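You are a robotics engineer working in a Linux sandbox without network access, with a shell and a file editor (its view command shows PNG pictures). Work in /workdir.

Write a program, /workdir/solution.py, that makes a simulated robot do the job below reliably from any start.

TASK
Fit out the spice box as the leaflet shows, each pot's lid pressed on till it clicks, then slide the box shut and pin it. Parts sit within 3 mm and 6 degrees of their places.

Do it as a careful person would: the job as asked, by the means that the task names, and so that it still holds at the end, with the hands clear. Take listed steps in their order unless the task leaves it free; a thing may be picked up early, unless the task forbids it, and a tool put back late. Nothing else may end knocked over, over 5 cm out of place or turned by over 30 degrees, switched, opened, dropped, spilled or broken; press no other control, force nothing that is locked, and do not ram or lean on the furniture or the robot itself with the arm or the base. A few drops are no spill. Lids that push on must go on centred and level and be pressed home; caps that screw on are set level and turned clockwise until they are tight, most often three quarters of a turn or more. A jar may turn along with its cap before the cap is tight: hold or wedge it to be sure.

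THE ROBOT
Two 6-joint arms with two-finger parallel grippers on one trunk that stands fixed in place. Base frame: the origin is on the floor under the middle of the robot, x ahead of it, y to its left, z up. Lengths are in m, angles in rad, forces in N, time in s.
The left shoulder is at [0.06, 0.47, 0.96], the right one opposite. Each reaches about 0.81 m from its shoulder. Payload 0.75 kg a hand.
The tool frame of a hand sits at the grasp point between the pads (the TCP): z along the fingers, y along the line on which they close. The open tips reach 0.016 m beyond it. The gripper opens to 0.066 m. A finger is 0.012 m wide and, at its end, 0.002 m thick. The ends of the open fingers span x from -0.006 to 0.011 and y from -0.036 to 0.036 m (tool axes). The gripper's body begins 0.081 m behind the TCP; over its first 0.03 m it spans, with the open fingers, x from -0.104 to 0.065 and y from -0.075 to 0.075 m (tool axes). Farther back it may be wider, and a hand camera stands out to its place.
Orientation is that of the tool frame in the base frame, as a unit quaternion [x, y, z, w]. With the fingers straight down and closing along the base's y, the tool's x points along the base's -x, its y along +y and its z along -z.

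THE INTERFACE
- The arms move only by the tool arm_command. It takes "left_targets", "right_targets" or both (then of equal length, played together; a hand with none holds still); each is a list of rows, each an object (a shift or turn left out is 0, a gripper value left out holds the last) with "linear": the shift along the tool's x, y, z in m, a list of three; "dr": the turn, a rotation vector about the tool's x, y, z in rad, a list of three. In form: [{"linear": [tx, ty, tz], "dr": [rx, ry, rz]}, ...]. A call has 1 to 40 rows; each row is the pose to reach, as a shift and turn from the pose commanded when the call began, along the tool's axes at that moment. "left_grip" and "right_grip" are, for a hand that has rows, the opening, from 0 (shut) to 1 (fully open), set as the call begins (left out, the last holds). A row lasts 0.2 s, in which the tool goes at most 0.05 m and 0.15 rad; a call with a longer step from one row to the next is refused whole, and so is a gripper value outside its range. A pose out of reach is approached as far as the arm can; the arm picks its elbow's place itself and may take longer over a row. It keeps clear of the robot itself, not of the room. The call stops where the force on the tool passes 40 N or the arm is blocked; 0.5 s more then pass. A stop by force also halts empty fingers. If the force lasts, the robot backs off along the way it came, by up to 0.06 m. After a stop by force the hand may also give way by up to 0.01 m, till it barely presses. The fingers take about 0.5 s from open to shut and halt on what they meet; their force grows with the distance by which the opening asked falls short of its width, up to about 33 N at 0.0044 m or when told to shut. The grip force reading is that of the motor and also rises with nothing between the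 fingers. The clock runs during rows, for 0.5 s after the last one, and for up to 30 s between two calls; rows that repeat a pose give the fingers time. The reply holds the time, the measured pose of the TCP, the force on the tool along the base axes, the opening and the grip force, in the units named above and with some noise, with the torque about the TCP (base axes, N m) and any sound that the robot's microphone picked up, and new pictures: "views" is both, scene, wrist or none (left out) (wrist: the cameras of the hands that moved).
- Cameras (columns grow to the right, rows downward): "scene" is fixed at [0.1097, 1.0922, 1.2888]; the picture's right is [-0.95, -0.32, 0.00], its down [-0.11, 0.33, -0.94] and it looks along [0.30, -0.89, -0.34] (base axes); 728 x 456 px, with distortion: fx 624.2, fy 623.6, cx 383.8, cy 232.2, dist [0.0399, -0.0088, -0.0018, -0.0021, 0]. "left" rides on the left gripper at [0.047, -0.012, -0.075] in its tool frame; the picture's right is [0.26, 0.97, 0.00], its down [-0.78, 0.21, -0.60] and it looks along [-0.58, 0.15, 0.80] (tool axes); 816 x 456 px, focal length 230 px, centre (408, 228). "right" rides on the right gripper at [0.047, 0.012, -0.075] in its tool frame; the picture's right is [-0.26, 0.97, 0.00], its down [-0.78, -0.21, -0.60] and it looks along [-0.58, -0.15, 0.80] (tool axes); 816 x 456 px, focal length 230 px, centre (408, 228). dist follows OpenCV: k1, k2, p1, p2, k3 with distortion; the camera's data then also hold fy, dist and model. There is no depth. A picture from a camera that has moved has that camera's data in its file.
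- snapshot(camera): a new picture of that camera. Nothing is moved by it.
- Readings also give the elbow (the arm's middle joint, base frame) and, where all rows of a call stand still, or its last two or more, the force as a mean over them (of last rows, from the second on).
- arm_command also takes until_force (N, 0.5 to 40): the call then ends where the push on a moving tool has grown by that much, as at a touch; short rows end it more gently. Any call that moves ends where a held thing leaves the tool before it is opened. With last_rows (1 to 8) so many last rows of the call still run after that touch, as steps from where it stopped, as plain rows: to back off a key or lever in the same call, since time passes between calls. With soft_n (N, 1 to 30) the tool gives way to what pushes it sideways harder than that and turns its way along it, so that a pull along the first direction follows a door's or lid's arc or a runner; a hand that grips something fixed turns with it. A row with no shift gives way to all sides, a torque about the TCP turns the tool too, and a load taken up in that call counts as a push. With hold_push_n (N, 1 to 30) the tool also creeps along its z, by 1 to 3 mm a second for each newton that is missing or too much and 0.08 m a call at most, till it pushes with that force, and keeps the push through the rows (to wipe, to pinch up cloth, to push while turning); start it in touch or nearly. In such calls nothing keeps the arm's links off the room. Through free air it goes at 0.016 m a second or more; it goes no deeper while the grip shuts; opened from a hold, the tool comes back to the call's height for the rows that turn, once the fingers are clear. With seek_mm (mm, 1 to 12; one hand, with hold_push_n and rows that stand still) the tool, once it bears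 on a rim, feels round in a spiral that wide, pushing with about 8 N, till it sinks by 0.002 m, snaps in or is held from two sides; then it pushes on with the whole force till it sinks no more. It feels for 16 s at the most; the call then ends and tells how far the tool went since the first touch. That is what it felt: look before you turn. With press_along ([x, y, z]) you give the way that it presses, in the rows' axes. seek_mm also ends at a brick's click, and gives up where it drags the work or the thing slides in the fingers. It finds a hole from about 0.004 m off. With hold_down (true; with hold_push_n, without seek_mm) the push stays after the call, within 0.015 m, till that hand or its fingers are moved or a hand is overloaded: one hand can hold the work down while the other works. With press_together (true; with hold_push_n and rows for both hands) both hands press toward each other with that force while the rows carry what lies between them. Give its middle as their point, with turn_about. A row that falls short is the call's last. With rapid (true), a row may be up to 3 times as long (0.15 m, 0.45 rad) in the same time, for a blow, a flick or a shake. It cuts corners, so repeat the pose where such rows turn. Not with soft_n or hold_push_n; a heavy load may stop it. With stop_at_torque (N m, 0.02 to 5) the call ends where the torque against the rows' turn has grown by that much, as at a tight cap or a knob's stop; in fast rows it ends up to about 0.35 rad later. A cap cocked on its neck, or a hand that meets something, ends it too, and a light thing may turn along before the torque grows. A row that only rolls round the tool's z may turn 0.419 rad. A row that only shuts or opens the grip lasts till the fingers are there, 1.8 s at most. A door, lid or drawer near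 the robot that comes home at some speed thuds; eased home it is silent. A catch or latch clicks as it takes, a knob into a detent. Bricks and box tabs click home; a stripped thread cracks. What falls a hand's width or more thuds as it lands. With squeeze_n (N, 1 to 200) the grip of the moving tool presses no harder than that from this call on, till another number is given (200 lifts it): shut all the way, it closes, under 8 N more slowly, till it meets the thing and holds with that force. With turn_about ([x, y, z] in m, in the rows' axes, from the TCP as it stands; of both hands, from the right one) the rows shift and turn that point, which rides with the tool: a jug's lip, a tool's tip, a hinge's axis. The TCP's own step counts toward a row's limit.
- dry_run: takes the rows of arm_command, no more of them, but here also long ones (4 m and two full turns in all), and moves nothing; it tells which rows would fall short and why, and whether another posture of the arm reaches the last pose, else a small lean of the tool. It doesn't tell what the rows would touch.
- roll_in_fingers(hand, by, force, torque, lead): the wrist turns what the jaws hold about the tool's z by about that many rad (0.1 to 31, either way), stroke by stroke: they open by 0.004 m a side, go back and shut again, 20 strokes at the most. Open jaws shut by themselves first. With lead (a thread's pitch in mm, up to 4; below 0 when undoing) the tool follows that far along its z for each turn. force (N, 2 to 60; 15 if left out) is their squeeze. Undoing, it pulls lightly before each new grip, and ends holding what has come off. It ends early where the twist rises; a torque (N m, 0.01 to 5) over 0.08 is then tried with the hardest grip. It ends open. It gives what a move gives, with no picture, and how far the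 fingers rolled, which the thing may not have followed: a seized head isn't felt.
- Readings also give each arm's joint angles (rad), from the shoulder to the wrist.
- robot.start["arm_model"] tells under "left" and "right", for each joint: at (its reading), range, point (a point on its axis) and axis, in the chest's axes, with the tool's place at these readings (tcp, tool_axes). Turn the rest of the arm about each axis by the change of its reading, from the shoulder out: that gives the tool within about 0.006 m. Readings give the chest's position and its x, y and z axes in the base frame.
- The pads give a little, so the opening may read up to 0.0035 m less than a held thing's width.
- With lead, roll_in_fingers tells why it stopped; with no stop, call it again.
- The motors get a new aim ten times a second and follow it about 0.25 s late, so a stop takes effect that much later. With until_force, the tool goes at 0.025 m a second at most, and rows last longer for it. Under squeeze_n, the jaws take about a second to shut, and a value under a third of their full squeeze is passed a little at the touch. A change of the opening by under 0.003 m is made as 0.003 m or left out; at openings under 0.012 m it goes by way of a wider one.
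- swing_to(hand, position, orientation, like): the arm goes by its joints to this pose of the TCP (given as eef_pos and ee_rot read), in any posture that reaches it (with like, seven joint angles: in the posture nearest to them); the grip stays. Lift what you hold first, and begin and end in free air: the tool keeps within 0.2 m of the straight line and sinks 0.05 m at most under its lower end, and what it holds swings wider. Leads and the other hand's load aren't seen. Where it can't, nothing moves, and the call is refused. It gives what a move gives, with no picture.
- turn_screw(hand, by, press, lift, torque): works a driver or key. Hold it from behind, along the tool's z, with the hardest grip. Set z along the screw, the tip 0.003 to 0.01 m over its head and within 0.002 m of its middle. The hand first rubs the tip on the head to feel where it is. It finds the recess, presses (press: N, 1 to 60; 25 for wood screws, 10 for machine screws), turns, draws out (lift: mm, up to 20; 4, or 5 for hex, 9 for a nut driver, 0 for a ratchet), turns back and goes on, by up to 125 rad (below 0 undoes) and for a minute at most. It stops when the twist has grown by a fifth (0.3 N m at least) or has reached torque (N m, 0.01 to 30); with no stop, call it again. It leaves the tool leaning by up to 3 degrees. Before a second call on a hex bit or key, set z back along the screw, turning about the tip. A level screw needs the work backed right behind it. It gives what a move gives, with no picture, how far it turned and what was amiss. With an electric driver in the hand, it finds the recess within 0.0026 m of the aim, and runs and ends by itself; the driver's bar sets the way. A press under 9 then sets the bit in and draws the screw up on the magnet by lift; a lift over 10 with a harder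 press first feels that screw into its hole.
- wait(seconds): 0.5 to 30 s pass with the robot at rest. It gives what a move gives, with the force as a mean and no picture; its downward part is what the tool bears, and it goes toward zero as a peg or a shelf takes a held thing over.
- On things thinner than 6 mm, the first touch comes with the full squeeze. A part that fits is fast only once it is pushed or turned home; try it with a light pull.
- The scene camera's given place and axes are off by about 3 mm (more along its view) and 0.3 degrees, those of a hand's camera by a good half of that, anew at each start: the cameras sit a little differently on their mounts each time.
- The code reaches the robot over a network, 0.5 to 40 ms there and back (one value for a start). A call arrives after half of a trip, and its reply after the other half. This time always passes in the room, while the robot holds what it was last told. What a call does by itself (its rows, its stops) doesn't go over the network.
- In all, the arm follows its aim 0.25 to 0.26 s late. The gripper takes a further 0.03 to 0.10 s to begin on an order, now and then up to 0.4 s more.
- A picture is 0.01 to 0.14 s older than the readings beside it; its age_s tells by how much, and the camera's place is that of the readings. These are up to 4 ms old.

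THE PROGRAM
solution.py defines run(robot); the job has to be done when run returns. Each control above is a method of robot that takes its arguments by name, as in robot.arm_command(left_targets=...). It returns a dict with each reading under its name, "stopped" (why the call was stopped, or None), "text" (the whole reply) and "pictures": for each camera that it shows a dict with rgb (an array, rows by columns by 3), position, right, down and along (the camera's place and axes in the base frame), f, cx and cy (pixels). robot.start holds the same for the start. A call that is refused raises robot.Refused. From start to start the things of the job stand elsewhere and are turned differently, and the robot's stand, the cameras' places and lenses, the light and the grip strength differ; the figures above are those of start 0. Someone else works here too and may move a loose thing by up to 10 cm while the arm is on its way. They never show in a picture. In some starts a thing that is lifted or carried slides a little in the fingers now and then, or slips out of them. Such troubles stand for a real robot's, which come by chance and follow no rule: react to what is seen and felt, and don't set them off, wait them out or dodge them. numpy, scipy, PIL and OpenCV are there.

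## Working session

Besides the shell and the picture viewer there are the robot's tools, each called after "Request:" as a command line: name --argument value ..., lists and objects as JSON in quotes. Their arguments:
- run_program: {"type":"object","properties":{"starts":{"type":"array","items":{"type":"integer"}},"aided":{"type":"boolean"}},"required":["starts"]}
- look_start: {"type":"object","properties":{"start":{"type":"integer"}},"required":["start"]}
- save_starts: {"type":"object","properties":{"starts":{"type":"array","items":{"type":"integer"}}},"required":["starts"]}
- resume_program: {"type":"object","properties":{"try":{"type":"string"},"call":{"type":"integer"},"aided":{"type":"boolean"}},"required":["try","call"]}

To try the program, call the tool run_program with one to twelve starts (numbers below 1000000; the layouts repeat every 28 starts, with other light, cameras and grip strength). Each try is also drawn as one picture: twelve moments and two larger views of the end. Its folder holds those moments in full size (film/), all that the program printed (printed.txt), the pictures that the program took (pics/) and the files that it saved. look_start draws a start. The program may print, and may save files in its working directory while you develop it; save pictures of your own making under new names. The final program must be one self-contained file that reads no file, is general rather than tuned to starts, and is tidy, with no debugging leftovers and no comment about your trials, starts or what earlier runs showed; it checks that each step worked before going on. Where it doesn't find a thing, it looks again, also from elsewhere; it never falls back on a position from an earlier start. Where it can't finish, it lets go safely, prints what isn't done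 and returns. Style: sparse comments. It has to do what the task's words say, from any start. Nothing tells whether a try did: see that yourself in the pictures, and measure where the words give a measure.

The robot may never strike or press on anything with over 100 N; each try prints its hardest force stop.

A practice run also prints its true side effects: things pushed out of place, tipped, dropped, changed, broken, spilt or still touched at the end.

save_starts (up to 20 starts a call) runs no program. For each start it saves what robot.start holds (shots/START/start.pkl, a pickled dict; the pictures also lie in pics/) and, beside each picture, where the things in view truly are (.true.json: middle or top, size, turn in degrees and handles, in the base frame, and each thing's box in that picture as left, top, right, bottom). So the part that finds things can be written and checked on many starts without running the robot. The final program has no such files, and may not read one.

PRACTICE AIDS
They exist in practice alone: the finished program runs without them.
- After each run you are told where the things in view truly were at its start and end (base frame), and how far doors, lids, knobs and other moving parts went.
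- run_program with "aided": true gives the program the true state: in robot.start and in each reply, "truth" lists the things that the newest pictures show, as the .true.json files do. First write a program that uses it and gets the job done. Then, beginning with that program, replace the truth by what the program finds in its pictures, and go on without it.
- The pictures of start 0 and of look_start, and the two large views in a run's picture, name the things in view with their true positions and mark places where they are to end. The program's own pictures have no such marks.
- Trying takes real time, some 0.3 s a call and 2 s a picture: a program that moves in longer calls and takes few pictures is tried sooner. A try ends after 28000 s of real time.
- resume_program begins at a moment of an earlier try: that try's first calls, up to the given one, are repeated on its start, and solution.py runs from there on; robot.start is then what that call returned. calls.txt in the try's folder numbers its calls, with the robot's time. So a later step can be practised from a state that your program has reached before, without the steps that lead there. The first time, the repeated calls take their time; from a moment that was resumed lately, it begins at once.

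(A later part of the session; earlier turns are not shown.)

View /workdir/v/a.png

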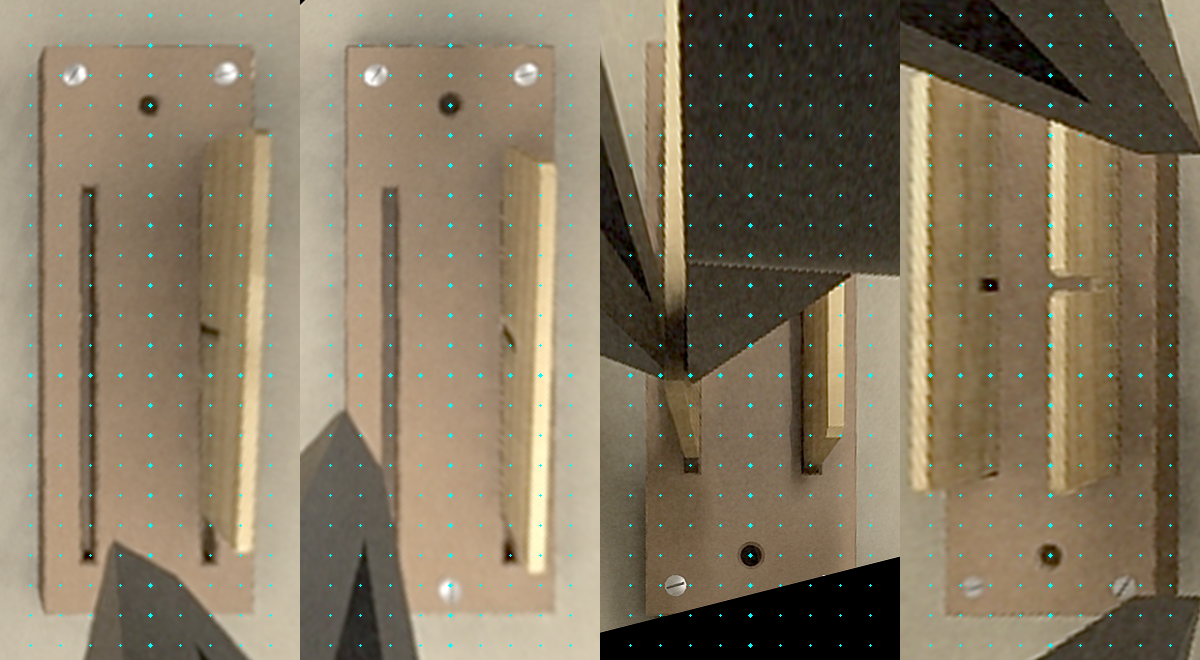

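```bash
cd /workdir; wc -l src/*; cat src/00_head.py src/10_shapes.py src/20_vision.py
```

```text
   84 src/00_head.py
  194 src/10_shapes.py
  208 src/20_vision.py
  240 src/30_arm.py
  418 src/40_world.py
  288 src/50_hands.py
  127 src/55_room.py
  379 src/60_job.py
 1938 total
"""Fit out the spice box: dividers, pots, pot lids, sliding lid and pin."""
from collections import namedtuple
from functools import lru_cache

import cv2
import numpy as np
from scipy.ndimage import gaussian_filter1d
from scipy.spatial.transform import Rotation

MM = 0.001
DEG = np.pi / 180
UP = np.array([0.0, 0.0, 1.0])
RNG = np.random.default_rng(0)


# ---------------------------------------------------------------- geometry

def unit(v):
    v = np.asarray(v, float)
    return v / np.maximum(np.linalg.norm(v, axis=-1, keepdims=True), 1e-12)


def wrap(a):
    return (a + np.pi) % (2 * np.pi) - np.pi


def rot(v):
    return cv2.Rodrigues(np.array(v, float))[0]


def rotvec(R):
    return Rotation.from_matrix(R[:3, :3]).as_rotvec()


def frame(p=(0, 0, 0), R=None):
    T = np.eye(4)
    T[:3, 3] = p
    if R is not None:
        T[:3, :3] = R
    return T


def upright(x, y, z, yaw=0.0):
    return frame((x, y, z), rot((0, 0, yaw)))


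def inv(T):
    return frame(-T[:3, :3].T @ T[:3, 3], T[:3, :3].T)


def apply(T, P):
    return np.asarray(P, float) @ T[:3, :3].T + T[:3, 3]


def placed(poses, P):
    return P @ np.swapaxes(poses[..., :3, :3], -1, -2) + poses[..., None, :3, 3]


def nudge(d):
    return frame(d[:3], rot(d[3:]))


def twist(T):
    return np.r_[T[:3, 3], rotvec(T)]


def yaw_of(T):
    return np.arctan2(T[1, 0], T[0, 0])


def shifted(T, d):
    return frame(T[:3, 3] + d, T[:3, :3])


def moved(T, d):
    """Poses shifted and turned, along the base axes and about their own origins."""
    T = np.array(T)
    T[..., :3, :3] = Rotation.from_rotvec(d[..., 3:]).as_matrix() @ T[..., :3, :3]
    T[..., :3, 3] += d[..., :3]
    return T


def heading(a):
    return np.array([np.cos(a), np.sin(a), 0.0])
# ---------------------------------------------------------------- shapes

NEAR, BOTH, FAR = 1, 0, -1


class Shape:
    """A part in its own frame, given in mm.

    lines are edges (a, b); rings are circular edges (radius, z, the side that shows, x); faint ones need not show.
    drums are solids about z (radius, z, radius, z); blocks are solids (low corner, high corner).
    skin maps a colour to points that have it.
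    """

    def __init__(self, lines=(), rings=(), faint=(), drums=(), blocks=(), skin=None, step=3.5):
        self.drums = np.array(drums, float).reshape(-1, 4) * MM
        self.blocks = np.array(blocks, float).reshape(-1, 2, 3) * MM
        self.skin = {colour: np.array(points, float) * MM for colour, points in (skin or {}).items()}
        self.step = step * MM
        parts = [self.along(np.array(a) * MM, np.array(b) * MM) for a, b in lines]
        for k, (radius, z, side, *x) in enumerate([*rings, *faint]):
            a = np.linspace(0, 2 * np.pi, max(12, int(2 * np.pi * radius / step)), endpoint=False)
            out = np.c_[np.cos(a), np.sin(a), 0 * a]
            parts.append(((radius * out + (sum(x), 0, z)) * MM, np.cross(UP, out), side * out, np.full(len(a), k < len(rings))))
        self.points, self.tangents, self.facing, self.sure = (np.concatenate(column) for column in zip(*parts))
        self.low, self.high = self.points.min(0), self.points.max(0)
        self.middle = (self.low + self.high) / 2
        self.radius = np.hypot(*self.points[:, :2].T).max()

    def along(self, a, b):
        n = max(1, int(np.linalg.norm(b - a) / self.step))
        return a + np.outer((np.arange(n) + 0.5) / n, b - a), np.tile(unit(b - a), (n, 1)), np.zeros((n, 3)), np.ones(n, bool)

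    def edges(self, eye):
        """The edge points that face `eye`, the outline of the drums included; their tangents; which are sure to show."""
        parts = [(self.points, self.tangents, self.facing, self.sure)]
        far, towards = np.hypot(*eye[:2]), np.arctan2(eye[1], eye[0])
        for r0, z0, r1, z1 in self.drums:
            r = r0 + (r1 - r0) * (eye[2] - z0) / (z1 - z0)
            if abs(r) < 0.9 * far:
                for side in (-1, 1):
                    out = heading(towards + side * np.arccos(r / far))
                    parts.append(self.along(r0 * out + z0 * UP, r1 * out + z1 * UP))
        P, T, facing, sure = (np.concatenate(column) for column in zip(*parts))
        keep = ((facing * (eye - P)).sum(1) >= 0) & ~self.hides(P, eye)
        return P[keep], T[keep], sure[keep]

    def hides(self, P, eye, shrink=0.4 * MM):
        """Which points the solids hide from `eye`."""
        d = eye - P
        d[np.abs(d) < 1e-9] = 1e-9
        hidden = np.zeros(len(P), bool)
        for low, high in self.blocks:
            a, b = (low + shrink - P) / d, (high - shrink - P) / d
            hidden |= np.maximum(np.minimum(a, b).max(1), 0) < np.minimum(np.maximum(a, b).min(1), 1)
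        for r0, z0, r1, z1 in self.drums:
            square = (d[:, :2] ** 2).sum(1)
            mid = -(P[:, :2] * d[:, :2]).sum(1) / square
            half = np.sqrt(np.maximum(mid ** 2 - ((P[:, :2] ** 2).sum(1) - (min(r0, r1) - shrink) ** 2) / square, 0))
            a, b = (z0 + shrink - P[:, 2]) / d[:, 2], (z1 - shrink - P[:, 2]) / d[:, 2]
            hidden |= np.maximum(np.maximum(np.minimum(a, b), mid - half), 0) < np.minimum(np.maximum(a, b), mid + half)
        return hidden

    def distance(self, P, sideways=1.0):
        """How near the points come to the solids, up to 3 cm; distance sideways is scaled by `sideways`."""
        P = P[(np.abs(P - self.middle) < self.high - self.middle + 0.03).all(1)]
        gaps = [(np.abs(P - (low + high) / 2) - (high - low) / 2) * (sideways, sideways, 1) for low, high in self.blocks]
        gaps += [np.c_[(np.hypot(P[:, 0], P[:, 1]) - max(r0, r1)) * sideways, np.abs(P[:, 2] - (z0 + z1) / 2) - (z1 - z0) / 2]
                 for r0, z0, r1, z1 in self.drums]
        return min((np.linalg.norm(np.maximum(g, 0), axis=1) + np.minimum(g.max(1), 0)).min(initial=0.03) for g in gaps)


def mirrored(lines, *axes):
    lines = np.array(lines, float)
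    for axis in axes:
        lines = np.vstack([lines, lines * np.where(np.arange(3) == axis, -1, 1)])
    return list(lines)


def outline(*corners):
    return list(zip(corners[:-1], corners[1:]))


def spots(xs, ys, z):
    return [(x, y, z) for x in xs for y in ys]


def circlet(radius, z, n=8):
    return [radius * heading(2 * np.pi * k / n) + z * UP for k in range(n)]


def box_shape(shut=False):
    a, b, top, sill, floor = 73.6, 71.0, 68.7, 55.8, 6.3
    lines = mirrored(outline((-64.5, 62, top), (a, 62, top), (a, b, top), (-a, b, top), (-a, b, 0), (a, b, 0), (a, b, top))
                     + [((-64.5, 62, floor), (59.4, 62, floor)), ((-a, 0, top), (-a, b, top)),
                        ((-64.5, 0, top), (-64.5, 62, top)), ((a, 0, sill), (a, 62, sill)),
                        ((59.4, 0, sill), (59.4, 62, sill))]
                     + [((x, 0, z), (x, y, z)) for x, y, z in ((a, b, 0), (-a, b, 0), (-64.5, 62, floor), (59.4, 62, floor))], 1)
    blocks = [((-a, -b, 0), (a, b, floor)), ((-a, -b, 0), (a, -62, top)), ((-a, 62, 0), (a, b, top)),
              ((-a, -b, 0), (-64.5, b, top)), ((59.4, -b, 0), (a, b, sill))]
    skin = spots((-69,), (-60, -20, 20, 60), top) + spots((-30, 0, 30, 60), (-66.5, 66.5), top) + spots((66,), (-40, 40), sill)
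    if not shut:
        return Shape(lines, [(4.0, sill, BOTH, 66.5)], blocks=blocks, skin={"walnut": skin})
    cover_lines, rings, cover_blocks = cover_parts(2.5, 57)
    return Shape(lines + cover_lines, rings, blocks=blocks + cover_blocks, skin={"walnut": skin[:-2] + spots((66,), (-40, 40), 74.5)})


def cover_parts(x=0.0, z=0.0):
    a, b, plate, top = 71.0, 65.5, 5.0, 17.5
    lines = mirrored([((-65, b, 3.6), (a, b, 3.6)), ((-65, b, 0), (a, b, 0)), ((a, 0, 0), (a, b, 0)),
                      ((-a, 0, 3), (-a, 59, 3)), ((a, 61.3, plate), (a, 61.3, top))]
                     + outline((a, 0, top), (a, 61.3, top), (57, 61.3, top), (57, 0, top))
                     + outline((57, 61.3, top), (57, 61.3, plate), (57, 0, plate)) + [((57, 61.3, plate), (a, 61.3, plate))], 1)
    blocks = [((-68, -b, 0), (a, b, 3.6)), ((-66, -64, 0), (a, 64, plate)), ((57, -61.3, 0), (a, 61.3, top))]
    rings = [(43.1, plate + z, BOTH, x - 5.2), (4.0, top + z, BOTH, x + 64)]
    return list(np.add(lines, (x, 0, z))), rings, list(np.add(blocks, (x, 0, z)))


def cover_shape():
    lines, rings, blocks = cover_parts()
    return Shape(lines, rings, blocks=blocks, skin={"walnut": spots((64,), (-50, -32, -15, 15, 32, 50), 17.5),
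                                                    "maple": spots((-58, 40), (-52, 52), 5) + spots((-5,), (-54, 54), 5)})


def divider_edges(slot_up):
    profile = [(0, 19), (2.2, 19), (2.2, 35), (3.8, 38), (59.5, 38), (61.5, 35.8), (61.5, 2.2), (59.5, 0), (0, 0)]
    profile = [(x, 2, z if slot_up else 38 - z) for x, z in profile]
    return mirrored(outline(*profile) + [((x, 0, z), (x, y, z)) for x, y, z in profile[2:-1]], 0, 1)


def divider_shape(slot_up):
    blocks = [((-59.5, -2, 0), (-3.8, 2, 38)), ((3.8, -2, 0), (59.5, 2, 38)), ((-61.5, -2, 2.2), (-2.2, 2, 35.8)),
              ((2.2, -2, 2.2), (61.5, 2, 35.8)), ((-9, -2, 0 if slot_up else 19), (9, 2, 19 if slot_up else 38))]
    return Shape(divider_edges(slot_up), blocks=blocks, skin={"maple": spots((-45, -30, -15, 15, 30, 45), (0,), 38)}, step=1.9)


def rack_shape(loaded):
    lines = [line for z in (0, 17) for line in outline((-35, -110, z), (35, -110, z), (35, 80, z), (-35, 80, z), (-35, -110, z))]
    lines += [((x, y, 0), (x, y, 17)) for x in (-35, 35) for y in (-110, 80)]
    blocks = [((-35, -110, 0), (35, 80, 17))]
    for x in (-20, 20) if loaded else ():
        lines += [line[:, [1, 0, 2]] + (x, 0, 6) for line in divider_edges(x < 0) if np.linalg.norm(line[1] - line[0]) > 10]
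        blocks.append(((x - 2, -61.5, 6), (x + 2, 61.5, 44)))
    return Shape(lines, blocks=blocks,
                 skin={"oak": spots((-18, 18), (-100, -82), 17) + spots((-10, 10), (74,), 17) + spots((-31,), (-40, 0, 40), 17)})


POT_RIM = [(24.2, 32, BOTH), (20.8, 31.8, NEAR), (20.8, 31, FAR)]


def pot_shape(colour):
    return Shape(rings=[*POT_RIM, (25, 2, BOTH)], faint=[(25, 21, NEAR), (25, 22.3, NEAR)],
                 drums=[(25, 0, 25, 31)], skin={colour: circlet(25, 10, 16), "rim": circlet(22.8, 32)}, step=2.5)


def rim_shape():
    return Shape(rings=POT_RIM, skin={"rim": circlet(22.8, 32)}, step=2.5)


def lid_shape(colour):
    return Shape(rings=[(25, 6, BOTH), (25, 9.5, FAR)], faint=[(23.5, 11, NEAR), (7, 11, NEAR), (7, 20.5, BOTH), (5.5, 22, BOTH)],
                 drums=[(25, 6, 25, 9.5), (7, 11, 7, 20.5)], skin={colour: circlet(19, 11) + circlet(12, 11, 4) + [(0, 0, 22)]}, step=2.5)


def pin_shape(tip_weight=1):
    return Shape(rings=[(6.72, 43.3, BOTH), (6.72, 31.05, BOTH), *[(1.58, 0, BOTH)] * tip_weight], faint=[(4.7, 45.2, BOTH)],
                 drums=[(1.58, 0, 2.87, 3), (2.87, 3, 2.87, 31.05), (6.72, 31.05, 6.72, 43.3)],
                 skin={"brass": circlet(4.5, 34) + circlet(4.5, 40) + circlet(1.5, 12, 4) + circlet(1.5, 23, 4)}, step=1.4)


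# The finger at +y, measured from its pad, and the places of the hand cameras, in the tool frame.
FINGER_EDGES = np.array([[(-2.1, 0.15, 15.03), (-26.51, 6.83, -53.3)], [(7.68, 2.23, 16.3), (18.65, 24.85, -37.11)],
                         [(-16.44, 7.12, -55.75), (17, 7.57, -55.83)], [(10.62, 5.79, -44.04), (19.48, 7.26, -53.47)],
                         [(-0.98, -0.02, 15.64), (7.99, 0.15, 16.01)], [(2.01, 2.04, -3.69), (10.25, 6.06, -44.08)],
                         [(1.04, 2.16, -3.05), (-17.99, 7.32, -56.34)]])
FINGER_CORNERS = np.array([(-2, 0, 16), (8, 0, 16), (8, 2.3, 16), (-2, 2.3, 16), (18.7, 25, -37), (-27, 7, -54),
                           (19, 5, -40), (25, 27, -47), (27, 7, -52), (29, 29, -57), (20, 30, -68), (-25, 30, -68), (-25, 7, -68)])
MOUNTS = {"left": nudge(np.array([0.047, -0.0126, -0.076, -0.5440, -0.4184, 1.2638])),
          "right": nudge(np.array([0.047, 0.0126, -0.076, -0.4478, -0.5823, 1.7594]))}


def fingers(points, gap):
    """Points of one finger (mm), placed on both fingers at this opening."""
    return [(points + (0, gap / MM / 2, 0)) * (1, side, 1) for side in (-1, 1)]


@lru_cache(64)
def hand_points(gap):
    """Points on the fingers and on the hand's body, in the tool frame."""
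    finger = np.array([(x, y, 16 - up) for up in np.arange(0, 85, 4.0) ** 1.5 / 9.2
                       for x in np.linspace(max(-2 - 0.36 * up, -27), min(8 + 0.21 * up + 0.4 * max(up - 53, 0), 29), 4)
                       for y in (0.097 * up, min(2.3 + 0.425 * up, 30))])
    body = spots(np.linspace(-104, 65, 12), np.linspace(-75, 75, 11), -77)
    body += [p for z in (-110, -150, -200) for p in spots((-112, 70), np.linspace(-80, 80, 6), z) + spots((-60, -20, 20), (-80, 80), z)]
    return np.vstack([*fingers(finger, gap), body]) * MM
# ---------------------------------------------------------------- pictures

FOCAL = 229.7
CENTRE = np.array([407.5, 227.5])
TABLE = 0.74

# Colours against the table's: mean and spread of log(red / green), log(blue / green) and log(brightness).
COLOURS = {"red": ((0.92, -0.03, 0.0), (0.22, 0.1, 0.45)), "yellow": ((0.14, -1.0, 0.1), (0.1, 0.25, 0.35)),
           "green": ((-0.65, -0.4, -0.35), (0.2, 0.13, 0.45)), "blue": ((-0.28, 0.56, -0.25), (0.18, 0.16, 0.5)),
           "walnut": ((0.39, -0.22, -0.2), (0.06, 0.08, 0.4)), "maple": ((0.01, -0.13, 0.24), (0.07, 0.12, 0.18)),
           "oak": ((0.16, -0.13, -0.24), (0.04, 0.05, 0.25)), "rim": ((0.03, -0.13, 0.15), (0.07, 0.09, 0.25)),
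           "brass": ((0.14, -0.75, -0.1), (0.09, 0.23, 0.4))}


def project(P):
    return FOCAL * P[..., :2] / np.maximum(P[..., 2:], 0.003) + CENTRE


def lookup(image, u):
    x, y = np.clip(np.rint(u), 0, [image.shape[1] - 1, image.shape[0] - 1]).astype(int).reshape(-1, 2).T
    return image[y, x].reshape(u.shape[:-1] + image.shape[2:])


def image_motion(R, C, T):
    """For camera points C on edges along T: the edges' normals, and how far a shift moves the points along them."""
    normal = unit(np.c_[T[:, 2] * C[:, 1] - T[:, 1] * C[:, 2], T[:, 0] * C[:, 2] - T[:, 2] * C[:, 0]])
    z = np.maximum(C[:, 2:], 0.003)
    return normal, np.c_[normal, -(normal * C[:, :2]).sum(1, keepdims=True) / z] * FOCAL / z @ R


class Match:
    """A shape's pose in the camera frame, with the information behind it and how well its edges were met."""

    def __init__(self, X, info=None, pull=None, quality=0.0, seen=0.0):
        self.X, self.info, self.pull, self.quality, self.seen = X, info, pull, quality, seen


class View:
    """One picture of a hand camera."""

    def __init__(self, arm, rgb):
        self.arm, self.q, self.rgb = arm, arm.q, rgb
        self.image = np.sqrt(rgb.astype(np.float32) * 255)
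        self.free = np.zeros(rgb.shape[:2], np.uint8)
        self.free[4:-4, 4:-4] = 1
        for corners in fingers(FINGER_CORNERS, arm.gap):
            hull = cv2.convexHull(np.rint(project(apply(inv(arm.mount), corners * MM))).astype(np.int32))
            cv2.fillConvexPoly(self.free, hull, 0)
            cv2.polylines(self.free, [hull], True, 0, 7)
        self.cache = {}

    @property
    def camera(self):
        return self.arm.fk(self.q + self.arm.offset) @ self.arm.mount

    def shows(self, C):
        return (C[..., 2] > 0.01) & (lookup(self.free, project(C)) > 0)

    def colour(self, name):
        """How much each pixel looks like this colour, from 0 to 1."""
        if "tone" not in self.cache:
            rgb = cv2.GaussianBlur(self.rgb.astype(np.float32), (0, 0), 0.8) + 5
            tone = np.log(np.dstack([rgb[..., 0] / rgb[..., 1], rgb[..., 2] / rgb[..., 1], rgb.max(2)]))
            C = apply(inv(self.camera), spots(np.arange(0.34, 0.7, 0.006), np.arange(-0.52, 0.46, 0.01), TABLE))
            table = lookup(tone, project(C[self.shows(C)])).reshape(-1, 3)
            table = table[(np.abs(table[:, :2] - (0.06, -0.22)) < (0.2, 0.26)).all(1)]
            if len(table) > 150:
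                self.arm.table_tone = np.median(table, 0)
            self.cache["tone"] = tone - self.arm.table_tone.astype(np.float32)
        if name not in self.cache:
            mean, spread = np.float32(COLOURS[name])
            self.cache[name] = 1 / (1 + ((((self.cache["tone"] - mean) / spread) ** 2).sum(2) / 7) ** 3)
        return self.cache[name]

    def contrast(self):
        """For eight directions, how near each pixel is to an edge across that direction."""
        if "contrast" not in self.cache:
            gx, gy = (cv2.Sobel(cv2.GaussianBlur(self.image, (0, 0), 0.7), -1, k, 1 - k) / 8 for k in (1, 0))
            xx, xy, yy = (gx * gx).sum(2), (gx * gy).sum(2), (gy * gy).sum(2)
            maps = []
            for c, s, _ in map(heading, np.arange(8) * np.pi / 8):
                across = np.float32(c * c) * xx + np.float32(2 * c * s) * xy + np.float32(s * s) * yy
                strong = (across / (xx + yy + 30)) ** 3
                maps.append(cv2.GaussianBlur(cv2.dilate(strong, np.ones((3, 3))), (0, 0), 1.2))
            self.cache["contrast"] = np.dstack(maps)
        return self.cache["contrast"]

    def edginess(self, C, along):
        """How near the camera points C are to edges that run in the directions `along`."""
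        u = project(C)
        d = project(C + 0.001 * along) - u
        bins = np.rint(np.arctan2(d[..., 0], -d[..., 1]) * 8 / np.pi).astype(int) % 8
        return np.take_along_axis(lookup(self.contrast(), u), bins[..., None], -1)[..., 0]

    def visible(self, X, P, solids, shrink=0.4 * MM):
        """Which points P of the frame X are in plain view; solids are (shape, pose in the camera frame)."""
        C = apply(X, P)
        ok = self.shows(C)
        for shape, Y in solids:
            if ok.any():
                back = inv(Y)
                ok[ok] = ~shape.hides(apply(back, C[ok]), back[:3, 3], shrink)
        return ok

    def likeness(self, shape, X, others=()):
        """How well the picture has the shape's colours at this pose: the worst colour counts."""
        scores = []
        for colour, P in shape.skin.items():
            ok = self.visible(X, P, [*others, (shape, X)][:len(others) + (colour != "brass")])
            if ok.sum() < 2 and not scores:
                return 0.0
            if ok.sum() >= 2:
                scores.append(lookup(self.colour(colour), project(apply(X, P[ok]))).mean())
        return min(scores)

    def resemblance(self, shape, X, others):
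        """Roughly how well the picture has the shape's edges and colours at each of many poses."""
        eyes = np.linalg.inv(X)[:, :3, 3]

        def shown(P):
            hidden = shape.hides(np.tile(P, (len(X), 1)), np.repeat(eyes, len(P), 0))
            return (self.visible(np.eye(4), placed(X, P).reshape(-1, 3), others) & ~hidden).reshape(len(X), -1)

        some = np.flatnonzero(shape.sure)[::1 + shape.sure.sum() // 70]
        P, ok = shape.points[some], shown(shape.points[some])
        edges = self.edginess(placed(X, P), placed(X, shape.tangents[some]) - X[:, None, :3, 3])
        score = 0.1 + (edges * ok).sum(1) / (ok.sum(1) + 0.2 * len(P))
        for colour, P in shape.skin.items():
            ok = shown(P) | (colour == "brass")
            score *= 0.15 + (lookup(self.colour(colour), project(placed(X, P))) * ok).sum(1) / (ok.sum(1) + 0.5)
        return score

    def peaks(self, u, normal, reach):
        """The four strongest edges within `reach` pixels along each normal: their offsets and weights."""
        s = np.arange(-reach - 3, reach + 3.01, 0.5)
        profile = 0
        for k in range(-2, 3):
            at = np.float32((u + k * normal[:, ::-1] * (-1, 1))[:, None] + s[:, None] * normal[:, None])
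            profile = profile + cv2.remap(self.image, at[..., 0], at[..., 1], cv2.INTER_LINEAR, None, cv2.BORDER_REPLICATE)
        g = np.linalg.norm(gaussian_filter1d(profile, 1.2, axis=1, order=1), axis=2) * 0.4
        tops = np.where((g[:, 1:-1] > g[:, :-2]) & (g[:, 1:-1] >= g[:, 2:]) & (np.abs(s[1:-1]) <= reach), g[:, 1:-1], 0)
        k, row = np.argsort(-tops, 1)[:, :4], np.arange(len(u))[:, None]
        a, b, c, strength = g[row, k], g[row, k + 1], g[row, k + 2], tops[row, k]
        offsets = s[k + 1] + np.clip(0.25 * (a - c) / np.minimum(a - 2 * b + c, -1e-9), -0.5, 0.5)
        return offsets, strength ** 2 / (strength ** 2 + 16) * np.sqrt(strength / (strength.max(1, keepdims=True) + 1e-6))

    def fit(self, shape, guess, prior, others=()):
        """Fit a shape to the picture's edges; `prior` is the covariance of the guess, in the shape's frame."""
        X, stiff, reach = guess, np.linalg.inv(prior + 1e-9 * np.eye(6)), None
        for _ in range(6):
            P, T, sure = shape.edges(inv(X)[:3, 3])
            ok = self.visible(X, P, others)
            if (ok & sure).sum() < 8:
                return Match(guess)
            P, T, C = P[ok], T[ok] @ X[:3, :3].T, apply(X, P[ok])
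            normal, J = image_motion(X[:3, :3], C, T)
            J = np.c_[J, np.cross(P, J)]
            spacing = np.linalg.norm(project(C + shape.step * T) - project(C), axis=1)
            share = np.minimum(spacing / 5, 1)
            last = reach == 3
            reach = int(np.clip(reach / 3 if reach else 2.7 * np.sqrt(np.percentile((J @ prior * J).sum(1), 85)) + 2, 3, 30))
            offsets, weights = self.peaks(project(C), normal, reach)
            d, w, met = consensus(J, offsets, weights, share, stiff, twist(inv(guess) @ X), reach)
            X = X @ nudge(d)
            if last:
                break
        A = J.T * w * share / 0.5 ** 2
        return Match(X, A @ J, A @ (met - J @ d), np.average(w, weights=spacing * sure[ok]), ok[sure].mean())

    def scan(self, shape, guesses, prior, others=()):
        return max((self.fit(shape, guess, prior, others) for guess in guesses), key=lambda match: match.quality)


def consensus(J, offsets, weights, share, stiff, gone, reach):
    """The pose step that most edge points agree on, with each point's weight and offset."""
    width = max(0.7, reach / 10)
    steps = np.zeros((1, 6))
    if reach > 3:
        chance = (weights ** 3 * share[:, None]).ravel() + 1e-9
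        pick = RNG.choice(len(chance), (900, 7), p=chance / chance.sum())
        A = J[pick // 4] * (np.arange(7) < RNG.integers(3, 8, (900, 1)))[..., None]
        b = (A * offsets.ravel()[pick][..., None]).sum(1) - stiff @ gone
        steps = np.vstack([steps, np.linalg.solve(A.transpose(0, 2, 1) @ A + stiff, b[..., None])[..., 0]])
    for k in range(7):
        some = slice(None, None, 1 + len(J) // 120 if k == 0 else 1)
        votes = weights[some] * np.exp(-0.5 * (((steps @ J[some].T)[..., None] - offsets[some]) / width) ** 2)
        score = (votes.max(2) * share[some]).sum(1) * some.step - 0.5 * ((steps + gone) @ stiff * (steps + gone)).sum(1)
        best = np.argsort(-score)[:12]
        w, met = votes[best].max(2), offsets[some][np.arange(votes.shape[1]), votes[best].argmax(2)]
        if k < 6:
            A = J[some].T * (w * share[some] * some.step / width ** 2)[:, None]
            steps = np.linalg.solve(A @ J[some] + stiff, A @ met[..., None] - (stiff @ gone)[:, None])[..., 0]
    return steps[best[0]], w[0], met[0]


def calibrate_camera(arm, shots):
    """Find the camera's place on the hand from the fingers' edges in pictures (rgb, opening)."""
    prior = np.diag(np.array([1.5 * MM] * 3 + [0.0018] * 3) ** 2)
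    nominal = inv(MOUNTS[arm.name])
    info, pull = np.linalg.inv(prior), np.zeros(6)
    ends = FINGER_EDGES + 0.07 * (FINGER_EDGES[:, ::-1] - FINGER_EDGES)
    for rgb, gap in shots:
        view = View(arm, rgb)
        view.free[4:-4, 4:-4] = 1
        match = view.fit(Shape(np.vstack(fingers(ends, gap)), step=2), nominal, prior)
        info += match.info
        pull += match.info @ twist(inv(nominal) @ match.X) + match.pull
    arm.mount = inv(nominal @ nudge(np.linalg.solve(info, pull)))
```

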